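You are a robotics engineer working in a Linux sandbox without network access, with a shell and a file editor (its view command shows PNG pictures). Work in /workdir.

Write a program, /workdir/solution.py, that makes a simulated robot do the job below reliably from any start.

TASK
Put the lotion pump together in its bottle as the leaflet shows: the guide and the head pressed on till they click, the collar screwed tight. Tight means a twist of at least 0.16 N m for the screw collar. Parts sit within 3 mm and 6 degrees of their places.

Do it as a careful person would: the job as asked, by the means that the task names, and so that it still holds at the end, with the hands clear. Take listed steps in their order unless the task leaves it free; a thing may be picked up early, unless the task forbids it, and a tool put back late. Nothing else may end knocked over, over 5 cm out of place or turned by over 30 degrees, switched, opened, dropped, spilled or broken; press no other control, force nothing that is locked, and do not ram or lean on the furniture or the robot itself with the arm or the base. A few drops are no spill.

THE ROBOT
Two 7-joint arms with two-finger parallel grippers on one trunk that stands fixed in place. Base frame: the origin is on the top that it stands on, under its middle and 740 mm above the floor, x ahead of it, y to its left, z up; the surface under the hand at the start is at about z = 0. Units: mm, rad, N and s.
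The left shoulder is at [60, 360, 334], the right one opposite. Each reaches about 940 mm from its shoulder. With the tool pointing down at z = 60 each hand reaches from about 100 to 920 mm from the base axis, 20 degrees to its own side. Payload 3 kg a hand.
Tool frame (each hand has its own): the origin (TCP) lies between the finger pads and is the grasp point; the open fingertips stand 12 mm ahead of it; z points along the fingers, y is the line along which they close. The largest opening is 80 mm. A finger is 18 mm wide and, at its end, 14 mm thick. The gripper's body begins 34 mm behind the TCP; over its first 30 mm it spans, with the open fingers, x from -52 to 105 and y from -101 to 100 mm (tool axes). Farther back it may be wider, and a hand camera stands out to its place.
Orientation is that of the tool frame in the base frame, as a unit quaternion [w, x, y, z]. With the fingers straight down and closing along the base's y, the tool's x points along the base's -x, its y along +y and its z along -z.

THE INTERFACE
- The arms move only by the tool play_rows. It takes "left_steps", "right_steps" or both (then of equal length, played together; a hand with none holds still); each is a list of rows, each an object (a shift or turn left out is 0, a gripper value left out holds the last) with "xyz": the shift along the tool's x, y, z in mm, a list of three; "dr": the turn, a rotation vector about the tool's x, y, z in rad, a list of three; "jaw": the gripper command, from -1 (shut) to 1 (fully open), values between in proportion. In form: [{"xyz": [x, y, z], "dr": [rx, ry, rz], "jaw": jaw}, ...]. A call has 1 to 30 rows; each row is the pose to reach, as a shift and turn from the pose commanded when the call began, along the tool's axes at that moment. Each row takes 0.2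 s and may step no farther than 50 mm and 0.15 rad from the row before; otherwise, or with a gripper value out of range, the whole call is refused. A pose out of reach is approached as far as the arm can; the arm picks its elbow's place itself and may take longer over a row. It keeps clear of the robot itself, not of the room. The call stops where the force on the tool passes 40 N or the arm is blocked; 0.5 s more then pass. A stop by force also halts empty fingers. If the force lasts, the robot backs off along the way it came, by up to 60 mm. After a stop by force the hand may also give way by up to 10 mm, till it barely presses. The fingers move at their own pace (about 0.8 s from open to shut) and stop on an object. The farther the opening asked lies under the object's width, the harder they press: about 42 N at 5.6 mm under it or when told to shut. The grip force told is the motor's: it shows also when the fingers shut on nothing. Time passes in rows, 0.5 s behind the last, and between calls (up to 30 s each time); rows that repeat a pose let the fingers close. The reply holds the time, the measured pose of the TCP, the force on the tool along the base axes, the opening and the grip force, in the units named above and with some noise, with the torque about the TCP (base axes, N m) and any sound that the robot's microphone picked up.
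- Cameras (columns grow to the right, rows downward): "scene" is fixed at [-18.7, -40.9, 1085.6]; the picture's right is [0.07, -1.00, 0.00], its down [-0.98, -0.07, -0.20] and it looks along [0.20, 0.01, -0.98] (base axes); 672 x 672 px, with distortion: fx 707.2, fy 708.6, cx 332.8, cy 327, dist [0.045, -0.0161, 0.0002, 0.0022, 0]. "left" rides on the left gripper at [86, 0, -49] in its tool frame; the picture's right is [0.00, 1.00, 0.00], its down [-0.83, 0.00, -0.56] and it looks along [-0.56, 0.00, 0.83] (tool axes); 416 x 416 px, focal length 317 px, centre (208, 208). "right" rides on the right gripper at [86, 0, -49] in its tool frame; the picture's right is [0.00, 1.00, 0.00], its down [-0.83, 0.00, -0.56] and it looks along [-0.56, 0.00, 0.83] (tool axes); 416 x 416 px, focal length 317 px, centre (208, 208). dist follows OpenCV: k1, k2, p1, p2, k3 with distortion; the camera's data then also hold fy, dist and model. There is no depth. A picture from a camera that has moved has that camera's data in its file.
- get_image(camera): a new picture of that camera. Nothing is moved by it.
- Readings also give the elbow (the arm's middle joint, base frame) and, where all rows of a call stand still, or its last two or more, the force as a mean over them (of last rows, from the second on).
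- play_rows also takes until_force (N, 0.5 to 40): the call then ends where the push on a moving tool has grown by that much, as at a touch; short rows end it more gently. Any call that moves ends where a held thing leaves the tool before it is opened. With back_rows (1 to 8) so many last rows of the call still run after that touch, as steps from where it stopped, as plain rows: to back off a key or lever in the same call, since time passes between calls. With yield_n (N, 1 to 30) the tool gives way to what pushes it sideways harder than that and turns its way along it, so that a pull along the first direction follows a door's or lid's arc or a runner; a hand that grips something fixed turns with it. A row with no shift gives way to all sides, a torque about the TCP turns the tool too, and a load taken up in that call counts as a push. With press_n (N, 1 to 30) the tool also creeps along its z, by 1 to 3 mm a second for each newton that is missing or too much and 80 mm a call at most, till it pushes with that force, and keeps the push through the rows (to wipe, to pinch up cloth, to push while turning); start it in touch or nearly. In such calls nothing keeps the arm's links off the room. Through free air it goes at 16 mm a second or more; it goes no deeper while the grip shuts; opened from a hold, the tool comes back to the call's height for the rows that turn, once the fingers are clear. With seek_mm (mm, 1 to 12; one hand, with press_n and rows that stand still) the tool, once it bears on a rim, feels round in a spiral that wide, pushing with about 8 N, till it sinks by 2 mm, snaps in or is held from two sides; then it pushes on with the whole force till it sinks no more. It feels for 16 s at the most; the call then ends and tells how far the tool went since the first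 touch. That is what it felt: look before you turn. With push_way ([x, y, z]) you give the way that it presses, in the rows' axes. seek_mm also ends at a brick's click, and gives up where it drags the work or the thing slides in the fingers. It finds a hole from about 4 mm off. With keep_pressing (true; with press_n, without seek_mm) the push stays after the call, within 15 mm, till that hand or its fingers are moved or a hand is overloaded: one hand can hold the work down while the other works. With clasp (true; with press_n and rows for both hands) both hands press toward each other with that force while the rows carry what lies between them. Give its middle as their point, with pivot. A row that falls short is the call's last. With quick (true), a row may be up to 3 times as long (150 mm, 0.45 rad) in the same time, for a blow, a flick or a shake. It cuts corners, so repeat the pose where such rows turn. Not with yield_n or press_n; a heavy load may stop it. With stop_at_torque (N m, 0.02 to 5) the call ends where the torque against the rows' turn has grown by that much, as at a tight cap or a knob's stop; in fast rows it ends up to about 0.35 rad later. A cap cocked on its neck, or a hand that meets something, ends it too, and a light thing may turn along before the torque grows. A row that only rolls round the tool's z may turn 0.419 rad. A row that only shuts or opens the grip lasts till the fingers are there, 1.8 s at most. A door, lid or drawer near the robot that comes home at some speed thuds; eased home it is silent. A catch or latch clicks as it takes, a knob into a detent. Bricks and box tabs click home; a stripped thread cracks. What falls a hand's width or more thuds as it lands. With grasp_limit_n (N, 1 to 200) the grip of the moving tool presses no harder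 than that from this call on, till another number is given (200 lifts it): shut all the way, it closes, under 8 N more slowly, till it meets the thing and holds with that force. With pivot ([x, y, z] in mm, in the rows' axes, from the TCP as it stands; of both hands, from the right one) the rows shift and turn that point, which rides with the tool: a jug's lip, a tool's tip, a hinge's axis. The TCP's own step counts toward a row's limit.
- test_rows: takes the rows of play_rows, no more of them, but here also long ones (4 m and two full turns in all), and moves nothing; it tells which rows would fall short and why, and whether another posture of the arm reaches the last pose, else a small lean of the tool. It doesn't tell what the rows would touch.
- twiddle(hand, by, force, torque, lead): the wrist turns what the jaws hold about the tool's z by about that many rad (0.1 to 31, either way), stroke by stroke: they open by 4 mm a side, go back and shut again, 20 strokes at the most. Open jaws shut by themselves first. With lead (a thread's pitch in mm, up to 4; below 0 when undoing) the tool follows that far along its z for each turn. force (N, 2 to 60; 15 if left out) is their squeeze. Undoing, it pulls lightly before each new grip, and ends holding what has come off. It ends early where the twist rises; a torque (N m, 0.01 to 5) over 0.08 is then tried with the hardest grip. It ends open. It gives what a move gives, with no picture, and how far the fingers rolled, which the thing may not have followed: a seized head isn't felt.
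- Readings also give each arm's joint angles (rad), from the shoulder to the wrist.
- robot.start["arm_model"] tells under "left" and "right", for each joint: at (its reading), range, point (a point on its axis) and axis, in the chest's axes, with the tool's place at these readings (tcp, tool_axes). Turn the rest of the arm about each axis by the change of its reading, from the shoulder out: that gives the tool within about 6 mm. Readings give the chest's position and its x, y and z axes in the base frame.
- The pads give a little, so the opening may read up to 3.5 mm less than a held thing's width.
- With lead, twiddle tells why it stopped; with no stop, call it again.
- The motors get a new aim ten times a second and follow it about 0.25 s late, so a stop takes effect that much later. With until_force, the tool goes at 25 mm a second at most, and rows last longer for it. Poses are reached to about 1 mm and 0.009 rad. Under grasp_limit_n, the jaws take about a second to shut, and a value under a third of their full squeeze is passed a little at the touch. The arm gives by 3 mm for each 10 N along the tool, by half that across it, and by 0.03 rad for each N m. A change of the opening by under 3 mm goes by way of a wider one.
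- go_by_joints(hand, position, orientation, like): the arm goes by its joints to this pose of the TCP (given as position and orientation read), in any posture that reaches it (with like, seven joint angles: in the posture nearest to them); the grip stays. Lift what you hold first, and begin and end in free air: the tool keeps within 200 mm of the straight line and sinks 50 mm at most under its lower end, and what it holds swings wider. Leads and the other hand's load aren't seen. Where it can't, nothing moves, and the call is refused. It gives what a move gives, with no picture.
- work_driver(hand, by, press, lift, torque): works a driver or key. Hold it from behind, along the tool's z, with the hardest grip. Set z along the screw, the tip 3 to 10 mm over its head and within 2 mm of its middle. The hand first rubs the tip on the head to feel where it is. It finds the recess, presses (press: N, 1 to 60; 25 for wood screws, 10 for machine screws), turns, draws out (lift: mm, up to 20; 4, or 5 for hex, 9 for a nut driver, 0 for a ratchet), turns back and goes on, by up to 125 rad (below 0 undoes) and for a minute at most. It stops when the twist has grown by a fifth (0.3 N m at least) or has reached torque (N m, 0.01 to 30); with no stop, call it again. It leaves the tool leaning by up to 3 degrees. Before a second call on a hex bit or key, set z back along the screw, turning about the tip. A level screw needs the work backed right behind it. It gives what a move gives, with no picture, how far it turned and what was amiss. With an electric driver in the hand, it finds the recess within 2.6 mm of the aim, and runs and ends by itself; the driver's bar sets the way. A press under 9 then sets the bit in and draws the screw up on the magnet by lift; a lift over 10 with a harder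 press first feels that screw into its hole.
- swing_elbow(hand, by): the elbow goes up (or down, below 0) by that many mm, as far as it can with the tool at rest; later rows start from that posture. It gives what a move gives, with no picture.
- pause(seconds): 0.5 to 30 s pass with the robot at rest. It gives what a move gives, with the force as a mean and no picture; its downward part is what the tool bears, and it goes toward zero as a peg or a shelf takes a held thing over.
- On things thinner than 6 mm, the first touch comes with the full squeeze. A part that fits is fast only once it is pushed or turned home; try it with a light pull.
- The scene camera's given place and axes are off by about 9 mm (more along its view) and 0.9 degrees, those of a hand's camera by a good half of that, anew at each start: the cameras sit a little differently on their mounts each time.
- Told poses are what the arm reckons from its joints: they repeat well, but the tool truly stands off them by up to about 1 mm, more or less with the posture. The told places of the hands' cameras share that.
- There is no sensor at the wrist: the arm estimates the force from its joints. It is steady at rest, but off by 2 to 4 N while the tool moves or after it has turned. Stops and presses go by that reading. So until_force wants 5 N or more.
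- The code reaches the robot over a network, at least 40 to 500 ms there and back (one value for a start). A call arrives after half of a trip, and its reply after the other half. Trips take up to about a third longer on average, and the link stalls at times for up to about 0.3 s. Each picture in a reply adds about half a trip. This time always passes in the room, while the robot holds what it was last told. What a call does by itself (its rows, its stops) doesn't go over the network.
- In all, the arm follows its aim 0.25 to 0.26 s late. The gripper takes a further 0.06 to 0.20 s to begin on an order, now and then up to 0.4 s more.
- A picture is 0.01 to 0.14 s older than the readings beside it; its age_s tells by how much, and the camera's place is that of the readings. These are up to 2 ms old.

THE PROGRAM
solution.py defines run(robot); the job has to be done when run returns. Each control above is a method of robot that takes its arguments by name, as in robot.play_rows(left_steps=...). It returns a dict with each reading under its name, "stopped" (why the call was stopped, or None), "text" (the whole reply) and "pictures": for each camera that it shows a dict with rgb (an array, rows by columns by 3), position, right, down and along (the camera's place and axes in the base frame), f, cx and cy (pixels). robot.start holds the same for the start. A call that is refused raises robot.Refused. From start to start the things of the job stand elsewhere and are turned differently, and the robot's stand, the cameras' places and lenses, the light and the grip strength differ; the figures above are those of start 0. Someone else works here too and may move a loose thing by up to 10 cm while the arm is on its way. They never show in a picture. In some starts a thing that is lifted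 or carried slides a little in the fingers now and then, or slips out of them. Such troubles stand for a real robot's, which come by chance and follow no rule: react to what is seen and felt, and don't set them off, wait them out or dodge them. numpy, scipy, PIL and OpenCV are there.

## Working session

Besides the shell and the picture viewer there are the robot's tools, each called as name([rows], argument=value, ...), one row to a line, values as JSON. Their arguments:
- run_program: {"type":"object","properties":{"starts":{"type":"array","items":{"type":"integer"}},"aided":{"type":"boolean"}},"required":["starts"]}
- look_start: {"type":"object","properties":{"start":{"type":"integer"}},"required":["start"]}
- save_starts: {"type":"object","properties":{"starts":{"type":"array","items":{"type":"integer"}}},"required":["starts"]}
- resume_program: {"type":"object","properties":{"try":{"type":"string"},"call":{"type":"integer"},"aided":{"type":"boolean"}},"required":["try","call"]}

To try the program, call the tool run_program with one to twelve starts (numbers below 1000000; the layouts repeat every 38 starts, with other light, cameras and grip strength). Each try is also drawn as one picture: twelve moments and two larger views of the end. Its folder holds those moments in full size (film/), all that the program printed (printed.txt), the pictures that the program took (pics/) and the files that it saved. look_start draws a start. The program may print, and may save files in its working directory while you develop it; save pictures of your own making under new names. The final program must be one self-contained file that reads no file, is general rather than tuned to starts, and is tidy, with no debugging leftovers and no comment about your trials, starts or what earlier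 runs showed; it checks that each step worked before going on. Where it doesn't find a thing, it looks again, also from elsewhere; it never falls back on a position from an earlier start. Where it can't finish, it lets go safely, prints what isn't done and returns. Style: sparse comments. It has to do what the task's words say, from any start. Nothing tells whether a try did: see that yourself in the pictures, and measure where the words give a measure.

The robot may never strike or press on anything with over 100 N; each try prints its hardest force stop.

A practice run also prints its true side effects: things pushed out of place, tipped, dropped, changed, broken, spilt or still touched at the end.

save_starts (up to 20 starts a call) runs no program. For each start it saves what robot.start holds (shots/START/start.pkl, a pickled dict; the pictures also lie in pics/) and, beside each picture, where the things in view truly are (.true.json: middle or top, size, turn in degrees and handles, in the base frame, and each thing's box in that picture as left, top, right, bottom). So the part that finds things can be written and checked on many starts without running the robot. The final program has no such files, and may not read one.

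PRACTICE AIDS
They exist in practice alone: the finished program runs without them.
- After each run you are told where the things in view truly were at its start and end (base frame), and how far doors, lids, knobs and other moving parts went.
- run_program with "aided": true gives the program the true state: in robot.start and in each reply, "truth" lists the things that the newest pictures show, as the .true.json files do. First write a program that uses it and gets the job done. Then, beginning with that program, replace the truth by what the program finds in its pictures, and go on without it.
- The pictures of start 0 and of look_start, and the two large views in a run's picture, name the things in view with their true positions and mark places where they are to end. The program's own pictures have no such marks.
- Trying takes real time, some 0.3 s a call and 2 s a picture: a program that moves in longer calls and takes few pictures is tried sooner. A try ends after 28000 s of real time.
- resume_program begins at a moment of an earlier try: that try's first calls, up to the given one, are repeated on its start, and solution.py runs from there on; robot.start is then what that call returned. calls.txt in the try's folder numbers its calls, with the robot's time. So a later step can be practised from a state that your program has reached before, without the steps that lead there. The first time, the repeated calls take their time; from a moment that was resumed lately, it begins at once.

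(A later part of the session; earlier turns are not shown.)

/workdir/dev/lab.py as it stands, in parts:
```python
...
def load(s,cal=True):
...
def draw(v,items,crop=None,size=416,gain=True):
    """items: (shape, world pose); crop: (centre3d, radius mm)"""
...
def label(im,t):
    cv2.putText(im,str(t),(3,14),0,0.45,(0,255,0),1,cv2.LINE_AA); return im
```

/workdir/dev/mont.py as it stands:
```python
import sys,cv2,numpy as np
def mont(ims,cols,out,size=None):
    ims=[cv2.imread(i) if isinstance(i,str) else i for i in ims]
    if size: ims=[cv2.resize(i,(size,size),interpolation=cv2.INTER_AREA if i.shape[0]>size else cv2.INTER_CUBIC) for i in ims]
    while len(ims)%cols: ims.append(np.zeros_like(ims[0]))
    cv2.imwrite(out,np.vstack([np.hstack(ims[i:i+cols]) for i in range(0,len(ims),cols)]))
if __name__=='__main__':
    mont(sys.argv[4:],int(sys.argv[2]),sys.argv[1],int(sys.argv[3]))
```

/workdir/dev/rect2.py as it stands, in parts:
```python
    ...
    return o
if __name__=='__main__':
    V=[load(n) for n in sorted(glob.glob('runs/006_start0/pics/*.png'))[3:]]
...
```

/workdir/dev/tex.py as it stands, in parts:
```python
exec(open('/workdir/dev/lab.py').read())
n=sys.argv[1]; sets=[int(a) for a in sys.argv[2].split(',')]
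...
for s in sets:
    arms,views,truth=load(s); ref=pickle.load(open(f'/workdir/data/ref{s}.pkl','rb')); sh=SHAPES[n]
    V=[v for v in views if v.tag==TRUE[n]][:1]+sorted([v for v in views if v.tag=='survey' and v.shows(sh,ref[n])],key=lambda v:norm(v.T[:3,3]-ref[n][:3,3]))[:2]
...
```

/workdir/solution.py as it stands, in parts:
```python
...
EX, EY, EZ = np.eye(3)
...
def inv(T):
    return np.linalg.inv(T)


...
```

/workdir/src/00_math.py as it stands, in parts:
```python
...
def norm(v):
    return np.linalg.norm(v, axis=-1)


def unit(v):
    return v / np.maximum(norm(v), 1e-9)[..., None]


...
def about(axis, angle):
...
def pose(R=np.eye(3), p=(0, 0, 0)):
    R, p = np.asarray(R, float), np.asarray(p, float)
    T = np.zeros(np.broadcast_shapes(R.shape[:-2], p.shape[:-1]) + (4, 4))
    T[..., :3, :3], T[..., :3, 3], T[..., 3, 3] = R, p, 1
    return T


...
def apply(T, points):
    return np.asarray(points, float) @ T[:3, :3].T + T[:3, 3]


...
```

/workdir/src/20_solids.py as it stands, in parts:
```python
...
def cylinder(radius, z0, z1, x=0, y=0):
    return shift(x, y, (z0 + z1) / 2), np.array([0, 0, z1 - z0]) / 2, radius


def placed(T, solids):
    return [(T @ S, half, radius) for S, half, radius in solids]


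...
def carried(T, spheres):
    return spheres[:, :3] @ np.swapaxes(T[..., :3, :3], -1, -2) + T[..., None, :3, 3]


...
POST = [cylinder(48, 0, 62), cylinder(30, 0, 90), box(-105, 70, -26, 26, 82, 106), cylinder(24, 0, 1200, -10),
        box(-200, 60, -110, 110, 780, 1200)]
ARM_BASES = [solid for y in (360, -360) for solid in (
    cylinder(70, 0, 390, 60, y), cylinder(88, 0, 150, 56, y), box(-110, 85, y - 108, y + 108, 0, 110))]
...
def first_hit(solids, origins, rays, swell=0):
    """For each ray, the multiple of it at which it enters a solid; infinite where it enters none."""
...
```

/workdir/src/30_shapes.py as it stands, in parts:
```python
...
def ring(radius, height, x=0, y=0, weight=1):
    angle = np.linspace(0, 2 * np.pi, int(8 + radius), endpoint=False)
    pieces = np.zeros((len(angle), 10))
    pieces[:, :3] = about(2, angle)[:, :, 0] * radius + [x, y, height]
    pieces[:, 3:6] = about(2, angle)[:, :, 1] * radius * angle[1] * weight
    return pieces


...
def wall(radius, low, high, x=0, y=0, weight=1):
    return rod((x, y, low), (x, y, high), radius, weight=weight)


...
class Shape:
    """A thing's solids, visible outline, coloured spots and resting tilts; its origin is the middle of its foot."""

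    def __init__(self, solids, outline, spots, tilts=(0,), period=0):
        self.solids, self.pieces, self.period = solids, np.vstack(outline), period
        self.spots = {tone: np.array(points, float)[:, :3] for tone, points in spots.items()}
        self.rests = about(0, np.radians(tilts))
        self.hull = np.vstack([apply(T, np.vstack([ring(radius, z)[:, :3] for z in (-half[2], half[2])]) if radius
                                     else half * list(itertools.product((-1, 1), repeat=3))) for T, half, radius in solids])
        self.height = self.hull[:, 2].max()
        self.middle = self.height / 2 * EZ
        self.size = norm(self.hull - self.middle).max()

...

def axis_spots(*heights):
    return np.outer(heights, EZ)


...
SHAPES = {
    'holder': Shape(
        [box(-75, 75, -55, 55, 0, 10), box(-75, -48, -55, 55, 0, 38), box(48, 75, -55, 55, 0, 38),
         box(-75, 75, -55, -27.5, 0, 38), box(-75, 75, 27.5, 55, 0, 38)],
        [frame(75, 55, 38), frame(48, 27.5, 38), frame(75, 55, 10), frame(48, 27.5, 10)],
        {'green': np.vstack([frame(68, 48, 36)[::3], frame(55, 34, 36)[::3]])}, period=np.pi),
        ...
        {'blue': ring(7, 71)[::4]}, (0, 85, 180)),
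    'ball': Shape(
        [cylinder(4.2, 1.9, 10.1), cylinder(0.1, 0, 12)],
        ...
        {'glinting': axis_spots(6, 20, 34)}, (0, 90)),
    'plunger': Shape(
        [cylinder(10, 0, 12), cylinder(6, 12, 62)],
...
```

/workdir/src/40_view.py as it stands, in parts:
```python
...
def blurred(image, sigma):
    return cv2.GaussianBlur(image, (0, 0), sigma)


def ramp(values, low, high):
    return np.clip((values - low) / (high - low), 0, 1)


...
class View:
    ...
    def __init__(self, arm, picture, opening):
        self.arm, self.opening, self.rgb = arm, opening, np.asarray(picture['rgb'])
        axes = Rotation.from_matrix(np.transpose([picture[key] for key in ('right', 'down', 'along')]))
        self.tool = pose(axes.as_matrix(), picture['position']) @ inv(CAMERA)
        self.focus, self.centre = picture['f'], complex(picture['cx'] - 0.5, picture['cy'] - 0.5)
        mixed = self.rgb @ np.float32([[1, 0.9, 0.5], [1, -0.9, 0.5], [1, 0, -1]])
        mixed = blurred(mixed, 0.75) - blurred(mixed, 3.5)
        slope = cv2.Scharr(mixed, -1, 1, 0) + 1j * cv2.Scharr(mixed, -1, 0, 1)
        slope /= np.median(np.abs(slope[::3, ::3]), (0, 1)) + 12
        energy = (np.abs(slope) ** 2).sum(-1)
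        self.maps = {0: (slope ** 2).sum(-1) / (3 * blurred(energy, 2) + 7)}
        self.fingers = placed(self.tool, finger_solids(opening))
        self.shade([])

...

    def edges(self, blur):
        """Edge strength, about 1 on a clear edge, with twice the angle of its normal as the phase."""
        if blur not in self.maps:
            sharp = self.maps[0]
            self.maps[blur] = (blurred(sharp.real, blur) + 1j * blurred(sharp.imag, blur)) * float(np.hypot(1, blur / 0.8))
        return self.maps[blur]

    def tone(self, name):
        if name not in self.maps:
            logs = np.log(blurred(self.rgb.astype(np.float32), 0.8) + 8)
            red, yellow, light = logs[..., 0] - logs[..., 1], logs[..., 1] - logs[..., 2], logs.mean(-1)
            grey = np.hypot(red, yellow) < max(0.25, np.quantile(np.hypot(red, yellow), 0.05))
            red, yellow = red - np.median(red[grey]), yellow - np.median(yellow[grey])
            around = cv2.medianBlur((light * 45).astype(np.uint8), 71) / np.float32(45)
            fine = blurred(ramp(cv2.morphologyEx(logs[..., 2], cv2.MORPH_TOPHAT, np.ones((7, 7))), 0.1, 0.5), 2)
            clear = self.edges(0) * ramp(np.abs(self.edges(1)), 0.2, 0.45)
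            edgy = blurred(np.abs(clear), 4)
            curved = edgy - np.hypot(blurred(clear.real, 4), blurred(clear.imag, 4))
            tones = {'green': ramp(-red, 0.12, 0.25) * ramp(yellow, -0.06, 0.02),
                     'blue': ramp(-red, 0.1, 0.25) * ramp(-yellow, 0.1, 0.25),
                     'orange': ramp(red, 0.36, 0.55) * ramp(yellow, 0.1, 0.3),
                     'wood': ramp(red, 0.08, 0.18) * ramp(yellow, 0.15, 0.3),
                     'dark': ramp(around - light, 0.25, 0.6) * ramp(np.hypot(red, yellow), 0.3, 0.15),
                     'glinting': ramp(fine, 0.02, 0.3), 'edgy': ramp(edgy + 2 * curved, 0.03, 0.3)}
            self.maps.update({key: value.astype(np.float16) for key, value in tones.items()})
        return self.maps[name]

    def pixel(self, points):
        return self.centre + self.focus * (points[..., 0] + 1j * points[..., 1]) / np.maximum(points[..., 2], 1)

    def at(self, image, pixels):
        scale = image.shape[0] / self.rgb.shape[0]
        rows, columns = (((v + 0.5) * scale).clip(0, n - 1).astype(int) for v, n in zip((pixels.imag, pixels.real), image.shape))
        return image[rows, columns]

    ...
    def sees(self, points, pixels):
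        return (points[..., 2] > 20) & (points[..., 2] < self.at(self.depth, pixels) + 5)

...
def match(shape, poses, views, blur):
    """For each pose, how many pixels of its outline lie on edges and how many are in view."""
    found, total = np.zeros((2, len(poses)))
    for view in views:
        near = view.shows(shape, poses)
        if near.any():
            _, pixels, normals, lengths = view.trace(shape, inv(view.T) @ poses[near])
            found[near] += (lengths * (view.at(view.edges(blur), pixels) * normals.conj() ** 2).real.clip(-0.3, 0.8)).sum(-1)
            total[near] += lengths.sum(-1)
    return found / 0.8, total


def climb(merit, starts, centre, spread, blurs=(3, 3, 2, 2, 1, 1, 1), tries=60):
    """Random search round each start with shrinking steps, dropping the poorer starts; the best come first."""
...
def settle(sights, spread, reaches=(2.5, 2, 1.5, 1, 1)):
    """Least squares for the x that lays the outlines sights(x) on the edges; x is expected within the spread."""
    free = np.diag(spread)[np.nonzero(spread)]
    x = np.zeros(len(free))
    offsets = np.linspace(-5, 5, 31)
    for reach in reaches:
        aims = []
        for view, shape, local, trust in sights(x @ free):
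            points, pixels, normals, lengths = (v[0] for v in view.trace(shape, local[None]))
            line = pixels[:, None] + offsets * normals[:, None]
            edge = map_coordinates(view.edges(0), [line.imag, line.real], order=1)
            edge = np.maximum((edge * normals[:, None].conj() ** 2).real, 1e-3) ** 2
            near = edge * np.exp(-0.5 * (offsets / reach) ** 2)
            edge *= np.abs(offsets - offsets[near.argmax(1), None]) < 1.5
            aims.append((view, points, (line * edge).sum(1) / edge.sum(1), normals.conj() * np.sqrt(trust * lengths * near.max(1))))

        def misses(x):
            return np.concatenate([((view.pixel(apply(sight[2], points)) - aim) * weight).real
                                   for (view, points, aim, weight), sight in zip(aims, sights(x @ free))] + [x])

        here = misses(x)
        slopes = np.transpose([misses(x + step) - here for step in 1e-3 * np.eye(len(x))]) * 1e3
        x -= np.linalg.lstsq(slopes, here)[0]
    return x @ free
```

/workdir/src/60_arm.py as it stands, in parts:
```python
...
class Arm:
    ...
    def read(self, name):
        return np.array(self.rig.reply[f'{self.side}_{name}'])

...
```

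View /workdir/view/ov1.png

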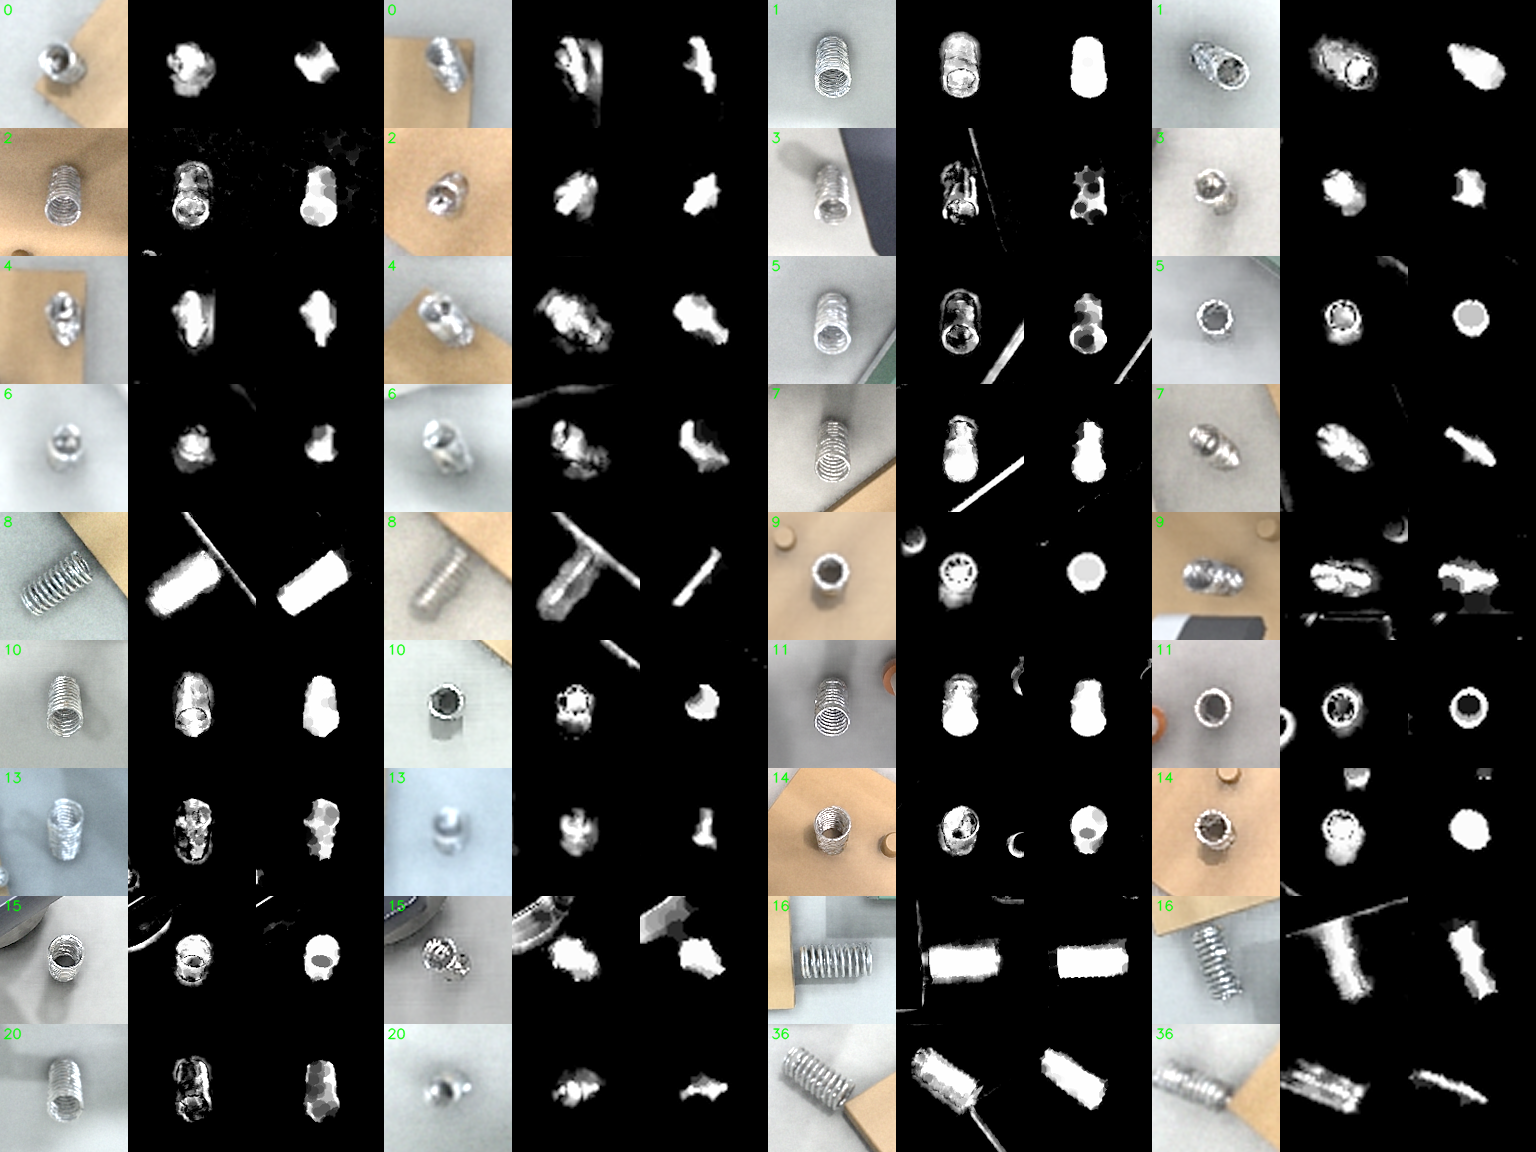

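View /workdir/view/ov.png

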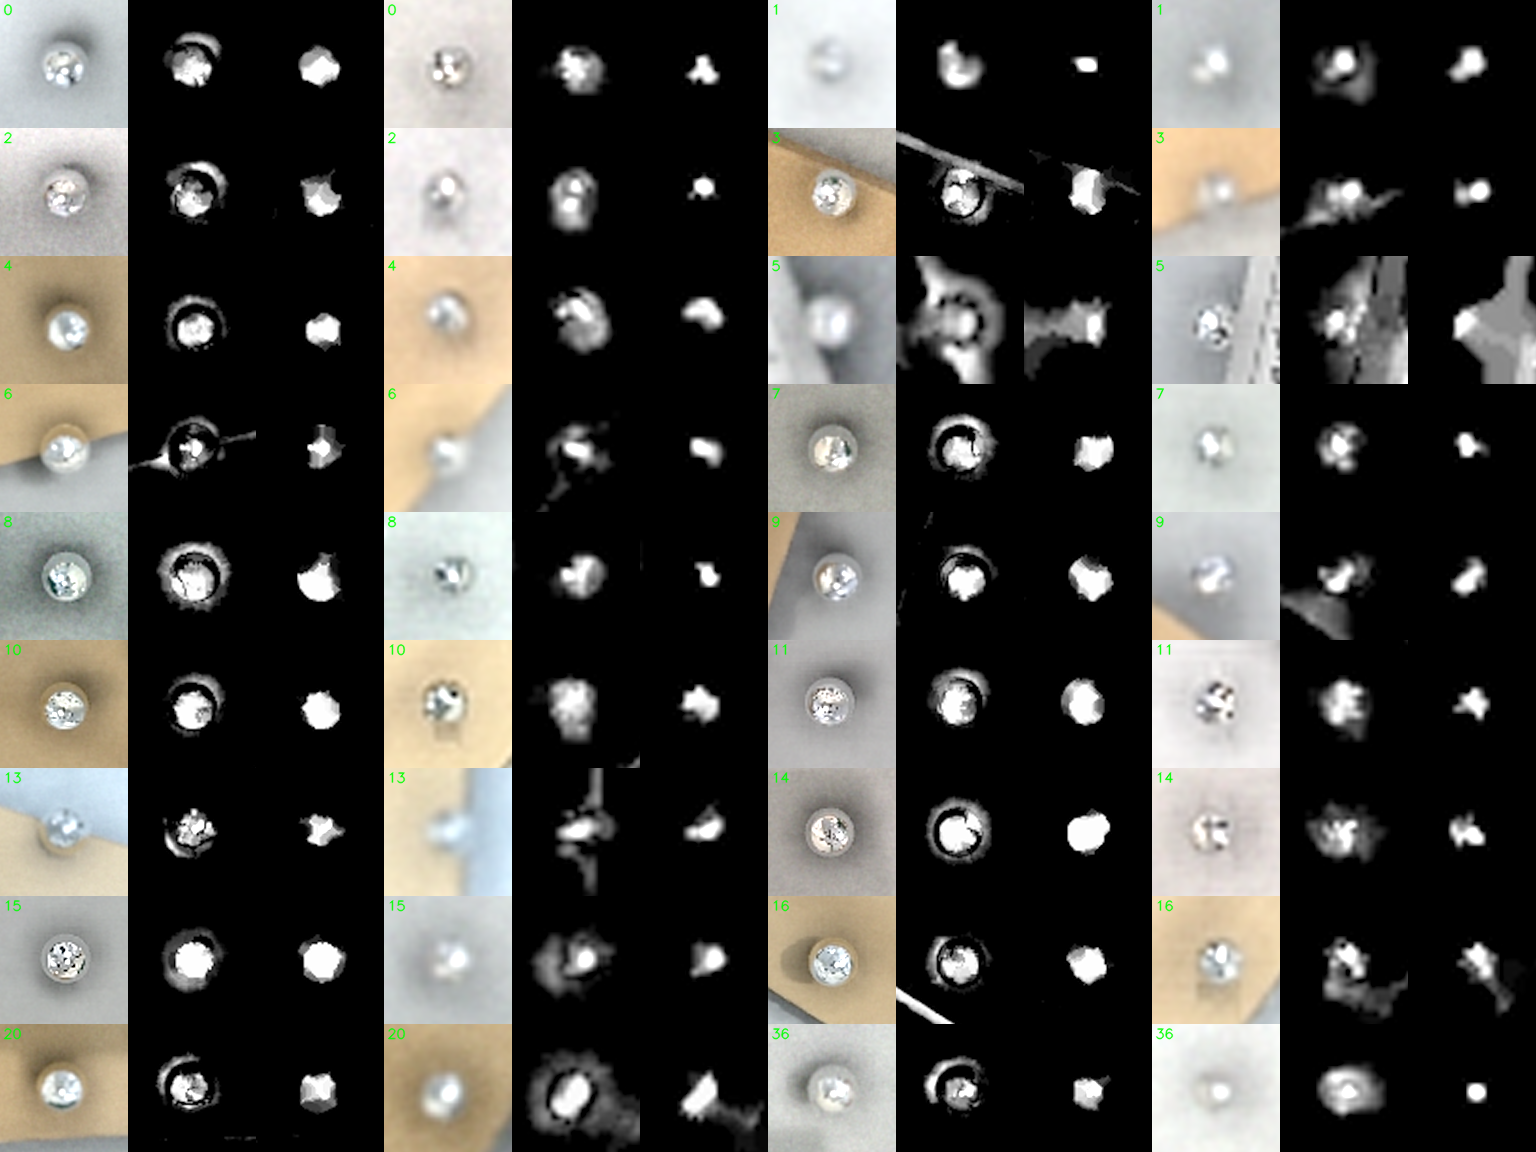

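```bash
cd /workdir && python3 - <<'E'
import re
s=open('src/40_view.py').read()
s=s.replace('''def ramp(values''','''def slope_of(image):
    return cv2.Scharr(image, -1, 1, 0) + 1j * cv2.Scharr(image, -1, 0, 1)


def morphed(image, operation, size):
    return cv2.morphologyEx(image, operation, cv2.getStructuringElement(cv2.MORPH_ELLIPSE, (size, size)))


def ramp(values''')
s=s.replace('''        mixed = blurred(mixed, 0.75) - blurred(mixed, 3.5)
        slope = cv2.Scharr(mixed, -1, 1, 0) + 1j * cv2.Scharr(mixed, -1, 0, 1)
''','''        slope = slope_of(blurred(mixed, 0.75) - blurred(mixed, 3.5))
''')
s=s.replace('''        self.maps = {0: (slope ** 2).sum(-1) / (3 * blurred(energy, 2) + 7)}
''','''        self.maps = {(0, False): (slope ** 2).sum(-1) / (3 * blurred(energy, 2) + 7)}
''')
a=s.index('    def edges('); b=s.index('    def tone(')
s=s[:a]+'''    def edges(self, blur=0, shiny=False):
        """Edge strength, about 1 on a clear edge, with twice the angle of its normal as the phase."""
        if (blur, shiny) not in self.maps:
            if blur:
                sharp = self.edges(0, shiny) * float(np.hypot(1, blur / 0.8))
                self.maps[blur, shiny] = blurred(sharp.real, blur) + 1j * blurred(sharp.imag, blur)
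            else:
                self.maps[blur, shiny] = 0.7 * self.edges() + slope_of(blurred(np.float32(self.tone('glinting')), 1)) ** 2 / 170
        return self.maps[blur, shiny]

'''+s[b:]
s=s.replace('''            fine = blurred(ramp(cv2.morphologyEx(logs[..., 2], cv2.MORPH_TOPHAT, np.ones((7, 7))), 0.1, 0.5), 2)
            clear = self.edges(0) *''','''            glints = morphed(morphed(logs[..., 1:].mean(-1), cv2.MORPH_TOPHAT, 7), cv2.MORPH_CLOSE, 11)
            clear = self.edges() *''')
s=s.replace("ramp(fine, 0.02, 0.3)","ramp(glints - np.median(glints), 0.04, 0.25)").replace("astype(np.float32), 0.8) + 8","astype(np.float32), 0.7) + 8")
s=s.replace("view.at(view.edges(blur), pixels)","view.at(view.edges(blur, shape.shiny), pixels)").replace("map_coordinates(view.edges(0),","map_coordinates(view.edges(0, shape.shiny),")
open('src/40_view.py','w').write(s)
s=open('src/30_shapes.py').read()
s=s.replace('''    def __init__(self, solids, outline, spots, tilts=(0,), period=0):
        self.solids, self.pieces, self.period = solids, np.vstack(outline), period
        self.spots = {tone: np.array(points, float)[:, :3] for tone, points in spots.items()}
''','''    def __init__(self, solids, outline, spots, tilts=(0,), period=0):
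        self.solids, self.pieces, self.period = solids, np.vstack(outline), period
        self.spots = {tone: np.array(points, float)[:, :3] for tone, points in spots.items()}
        self.shiny = 'glinting' in spots
''')
s=s.replace('''def axis_spots(''','''class MirrorBall(Shape):
    def outline(self, eyes):
        """The ball's rim and the horizon that it reflects."""
        back = unit(eyes - self.middle)[:, None]
        level = unit(self.pieces[:, :3])
        curves = self.middle + self.height / 2 * np.array([unit(np.cross(back, level)), unit(back + level)])
        along = (np.roll(curves, -1, 2) - np.roll(curves, 1, 2)) / 2
        return np.concatenate(curves, 1), np.concatenate(along, 1)


def axis_spots(''')
a=s.index("    'ball': Shape("); b=s.index("    'plunger': Shape(")
s=s[:a]+'''    'ball': MirrorBall([cylinder(4.2, 1.9, 10.1), cylinder(0.1, 0, 12)], [ring(8, 0)], {'glinting': axis_spots(7)}),
    'spring': Shape(
        [cylinder(9.25, 0, 40)],
        [ring(9.25, 0.5), ring(7.3, 0, weight=0.5), wall(9.25, 0.5, 39.5), ring(9.25, 39.5), ring(7.3, 40, weight=0.5)],
        {'glinting': axis_spots(4, 14, 26, 36)}, (0, 90)),
'''+s[b:]
open('src/30_shapes.py','w').write(s)
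E
cat > src/50_scene.py <<'E'
# Finding things

GRID = np.dstack(np.meshgrid(np.arange(-60, 721, 4), np.arange(-720, 721, 4), 0, indexing='ij')).astype(np.float32)
FIXTURES = ('holder', 'large board', 'small board', 'leaflet')
ORIGIN = np.zeros(3)


def tint(shape, poses, views):
    """For each pose, the share of its spots that show their colour."""
    votes, count = np.zeros((2, len(poses)))
    for view, (tone, spots) in itertools.product(views, shape.spots.items()):
        there = carried(inv(view.T) @ poses, spots)
        pixels = view.pixel(there)
        seen = view.sees(there, pixels) / len(spots)
        votes += (seen * view.at(view.tone(tone), pixels)).sum(-1)
        count += seen.sum(-1)
    return votes / (count + 0.3)


def merit_of(shape, views):
    def merit(poses, blur):
        found, total = match(shape, poses, views, blur)
        return found - 0.2 * total
    return merit


def likeness(shape, poses, views):
    found, total = match(shape, poses, views, 1)
    return found / (total + 4 * shape.size) * ramp(tint(shape, poses, views), -0.05, 0.35)


class Scene:
    """Where the things are, as far as they have been seen."""

    def __init__(self):
        self.where = {}

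    def solids(self, but=()):
        return [solid for name, T in self.where.items() if name not in but for solid in placed(T, SHAPES[name].solids)]

    def ground(self, points, name):
        bearers = [] if name in FIXTURES else self.solids(set(SHAPES) - set(FIXTURES[:3]))
        return np.maximum(101 - first_hit(bearers, points * [1, 1, 0] + 100 * EZ, -EZ, -1), 0)

    def rested(self, name, poses):
        hull = carried(poses, SHAPES[name].hull)
        return pose(p=(self.ground(hull, name) - hull[..., 2]).max(-1)[..., None] * EZ) @ poses

    def shade(self, views, name):
        solids = POST + ARM_BASES + [solid for solid in self.solids([name]) if solid[0][2, 3] > 5]
        for view in views:
            view.shade(view.fingers + solids)

    def guesses(self, name, views):
        """Resting poses at which the pictures agree on the thing's colours."""
        shape, plans, poses, scores = SHAPES[name], {}, [], []
        ground = self.ground(GRID, name)

        def plan(tone, height):
            if (tone, height) not in plans:
                points, votes, count = GRID + np.float32((ground[..., None] + height) * EZ), 0, 0.7
                for view in views:
                    there = carried(np.float32(inv(view.T)), points.reshape(-1, 3))
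                    pixels = view.pixel(there)
                    open_view = (there[:, 2] > 20) & (view.at(view.depth, pixels) == np.inf)
                    votes, count = votes + open_view * np.float32(view.at(view.tone(tone), pixels)), count + open_view
                plans[tone, height] = (votes / count).reshape(ground.shape)
            return plans[tone, height]

        for rest in shape.rests:
            count = 1 if not shape.period and abs(rest[2, 2]) > 0.99 else int(min(14 + shape.size / 2, 100))
            for R in about(2, np.arange(count) * 2 * np.pi / count) @ rest:
                p = -R @ shape.middle * [1, 1, 0] - (shape.hull @ R[2]).min() * EZ
                score = np.mean([np.roll(plan(tone, 4 * z), (-x, -y), (0, 1)) for tone, spots in shape.spots.items()
                                 for x, y, z in np.round((spots @ R.T + p) / 4).astype(int)], 0)
                peaks = np.where(score == maximum_filter(score, 5), score, 0).ravel()
                best = np.argsort(-peaks)[:12 + 60 // count]
                poses.append(pose(R, p + GRID.reshape(-1, 3)[best]))
                scores.append(peaks[best])
        poses, scores = np.concatenate(poses), np.concatenate(scores)
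        return self.rested(name, poses[scores >= 0.3 * scores.max()])

    def search(self, name, views, blurs=(3, 3, 2, 2, 1, 1)):
        """Candidate poses of a thing, the likeliest first."""
        shape = SHAPES[name]
        self.shade(views, name)
        merit = merit_of(shape, views)
        poses = self.guesses(name, views)
        found, total = match(shape, poses, views, min(blurs[0], shape.size // 5))
        poses = poses[np.argsort(-(found / (total + 4 * shape.size) + 0.1) * tint(shape, poses, views))][:24]
        lean = 0 if name in FIXTURES + ('ball',) else 0.08
        spread = np.array([1, 1, 0, 0, 0, 0]) * (2 + shape.size / 30) + [0, 0, 0, lean, lean, min(0.1, 6 / shape.size)]
        poses = climb(lambda P, blur: merit(self.rested(name, P), min(blur, shape.size // 5)), poses, shape.middle, spread, blurs, 24)[0]
        poses = self.rested(name, poses)
        scores = likeness(shape, poses, views)
        return poses[np.argsort(-scores)], -np.sort(-scores)


E
cat > dev/det.py <<'E'
exec(open('/workdir/dev/lab.py').read())
ORDER=FIXTURES+('bottle','collar','head','tube','plunger','barrel','guide','spring','ball')
def err(n,A,B):
    sh=SHAPES[n]; d=norm(apply(A,sh.middle)-apply(B,sh.middle)); c=A[:3,2]@B[:3,2]
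    a=np.arccos(np.clip(abs(c) if n=='spring' else c,-1,1))
    if sh.period: c=A[:3,0]@B[:3,0]; a=max(a,np.arccos(np.clip(abs(c) if sh.period<4 else c,-1,1)))
    return d,np.degrees(a)*(n!='ball')
if __name__=='__main__':
  for s in [int(a) for a in sys.argv[1:]]:
    arms,views,truth=load(s); ref=pickle.load(open(f'/workdir/data/ref{s}.pkl','rb'))
    V=[v for v in views if v.tag=='survey']; sc=Scene(); out=[]; t=time.time()
    for n in ORDER:
        P,S=sc.search(n,V)
        if n not in ref: out.append(f'{n}?'); continue
        E=[err(n,T,ref[n]) for T in P]; ok=[d<8 and a<20 for d,a in E]
        other=max([x for x,e in zip(S,E) if e[0]>20],default=0)
        out.append(f"{n[:3]} {S[0]*100:.0f}/{other*100:.0f}"+('' if ok[0] else f" **BAD {E[0][0]:.0f},{E[0][1]:.0f} rank {ok.index(True) if any(ok) else None}**"))
        sc.where[n]=P[0] if ok[0] else ref[n]
    print(s,' '.join(out),f'{time.time()-t:.0f}s',flush=True)
E
OMP_NUM_THREADS=1 OPENBLAS_NUM_THREADS=1 python3 -m cProfile -s tottime dev/det.py 0 | head -24
```

```text
0 hol 71/0 lar 58/0 sma 68/0 lea 49/0 bot 24/24 **BAD 139,51 rank None** col 66/0 hea 58/0 tub 48/7 plu 36/4 bar 57/18 gui 52/0 spr 33/12 bal 36/36 **BAD 238,0 rank 3** 12s
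         1783955 function calls (1768664 primitive calls) in 12.841 seconds

   Ordered by: internal time

   ncalls  tottime  percall  cumtime  percall filename:lineno(function)
     1292    1.753    0.001    2.335    0.002 20_solids.py:67(first_hit)
    38165    1.324    0.000    1.324    0.000 {method 'reduce' of 'numpy.ufunc' objects}
     4324    0.865    0.000    1.330    0.000 40_view.py:95(at)
     3232    0.832    0.000    0.832    0.000 40_view.py:92(pixel)
     1070    0.824    0.001    4.084    0.004 40_view.py:112(trace)
    15492    0.737    0.000    0.737    0.000 {built-in method numpy.asanyarray}
    11200    0.608    0.000    0.648    0.000 numeric.py:1219(roll)
     3210    0.488    0.000    0.500    0.000 40_view.py:117(<genexpr>)
     1456    0.470    0.000    0.470    0.000 {built-in method scipy.ndimage._nd_image.min_or_max_filter1d}
      965    0.423    0.000    1.704    0.002 30_shapes.py:54(outline)
     1196    0.366    0.000    0.370    0.000 20_solids.py:33(carried)
    10990    0.274    0.000    2.035    0.000 50_scene.py:59(plan)
      312    0.244    0.001    0.244    0.001 {GaussianBlur}
    21876    0.242    0.000    0.242    0.000 {method 'astype' of 'numpy.ndarray' objects}
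    12972    0.228    0.000    0.465    0.000 40_view.py:97(<genexpr>)
       13    0.222    0.017    5.099    0.392 50_scene.py:54(guesses)
    19366    0.186    0.000    0.186    0.000 _methods.py:98(_clip)
       28    0.170    0.006    0.623    0.022 40_view.py:45(__init__)
```

```bash
cd /workdir && cat > dev/det2.py <<'E'
__name__='x'; exec(open('/workdir/dev/det.py').read())
ims=[]
for arg in sys.argv[1:]:
    s,n,K=(arg.split(':')+['3'])[:3]; s=int(s); n=n.replace('_',' ')
    arms,views,truth=load(s); ref=pickle.load(open(f'/workdir/data/ref{s}.pkl','rb'))
    V=[v for v in views if v.tag=='survey']; sc=Scene(); sh=SHAPES[n]
    for m in ORDER[:ORDER.index(n)]: sc.where[m]=ref[m]
    P,S=sc.search(n,V); keep=[]
    for T,x in zip(P,S):
        if all(norm(T[:3,3]-K_[:3,3])>15 for K_,_ in keep): keep.append((T,x))
    for i,(T,x) in enumerate([(ref[n],0)]+keep[:int(K)]):
        f,tot=match(sh,T[None],V,1); print(s,n,'ref' if i==0 else i,T[:3,3],T[:3,2],f/tot,tot,tint(sh,T[None],V),likeness(sh,T[None],V))
        W=sorted([v for v in V if match(sh,T[None],[v],1)[1][0]>0],key=lambda v:norm(v.T[:3,3]-T[:3,3]))
        ims+=([label(draw(v,[(sh,T)]*(k<2),(apply(T,sh.middle),sh.size*1.3+14),170),f'{s} {i}') for k,v in enumerate(W[:4])]+[np.zeros((170,170,3),np.uint8)]*4)[:4]
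mont(ims,8,'/workdir/view/ov.png')
E
python3 dev/det2.py 0:bottle 0:ball 0:leaflet:1
```

```text
0 bottle ref [301.79 109.91   9.  ] [0. 0. 1.] [0.64] [3396.89] [0.] [0.07]
0 bottle 1 [364.9   -3.42  40.29] [-0.66 -0.75  0.03] [0.23] [3220.67] [0.46] [0.21]
0 bottle 2 [262.19 -13.23  65.49] [ 0.76 -0.65 -0.06] [0.21] [3159.56] [0.47] [0.19]
0 ball ref [136.35  47.69   0.  ] [0. 0. 1.] [0.25] [305.89] [0.87] [0.24]
0 ball 1 [ 235.94 -167.33   18.  ] [0. 0. 1.] [0.39] [305.5] [0.43] [0.36]
0 ball 2 [ 207.66 -275.08    9.  ] [0. 0. 1.] [0.39] [150.02] [0.87] [0.34]
0 ball 3 [270.98 179.69  39.  ] [0. 0. 1.] [0.29] [274.07] [0.38] [0.26]
0 leaflet ref [ 456.24 -283.41    6.06] [0.04 0.   1.  ] [0.85] [2547.48] [0.68] [0.59]
0 leaflet 1 [ 457.53 -282.8     1.89] [0. 0. 1.] [0.71] [2526.83] [0.65] [0.49]
```

View /workdir/view/ov.png

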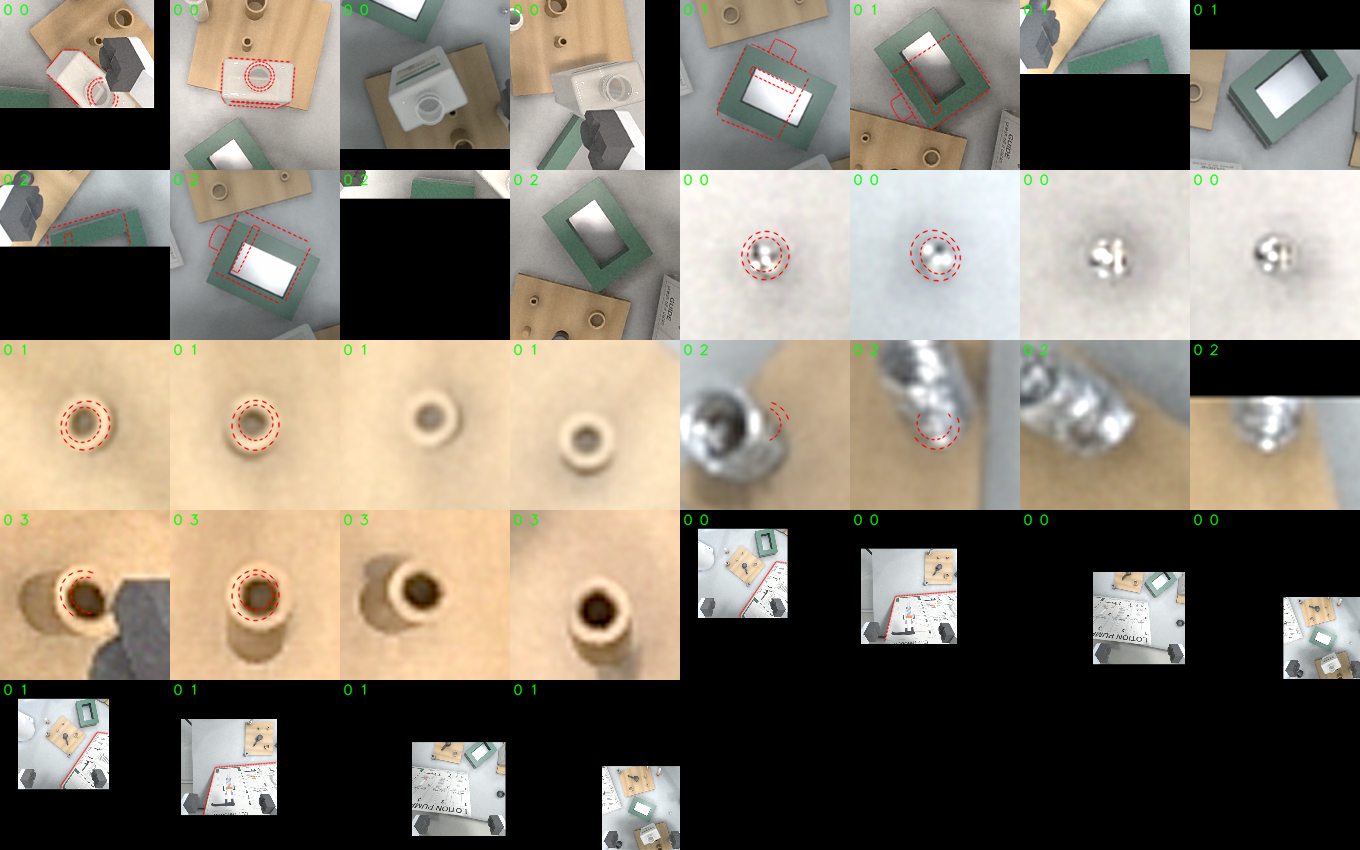

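```bash
cd /workdir && cat > dev/ov2.py <<'E'
exec(open('/workdir/dev/lab.py').read())
# s:name:count:size[:margin]  nearest views of any tag
ims=[]; size=int(sys.argv[1])
for arg in sys.argv[2:]:
    s,n,K=(arg.split(':')+['3'])[:3]; s=int(s); n=n.replace('_',' ')
    arms,views,truth=load(s); ref=pickle.load(open(f'/workdir/data/ref{s}.pkl','rb')); sh=SHAPES[n]; T=ref[n]
    for v in views: v.shade(v.fingers)
    W=sorted(views,key=lambda v:-match(sh,T[None],[v],1)[0][0])
    ims+=[label(draw(v,[(sh,T)],(apply(T,sh.middle),sh.size*1.1+3),size),f'{s} {n}') for v in W[:int(K)]]
mont(ims,1600//size,'/workdir/view/ov1.png')
E
python3 dev/ov2.py 530 0:bottle:1 9:bottle:2 0:small_board:2 0:large_board:2 0:holder:2
```

```text
(no output)
```

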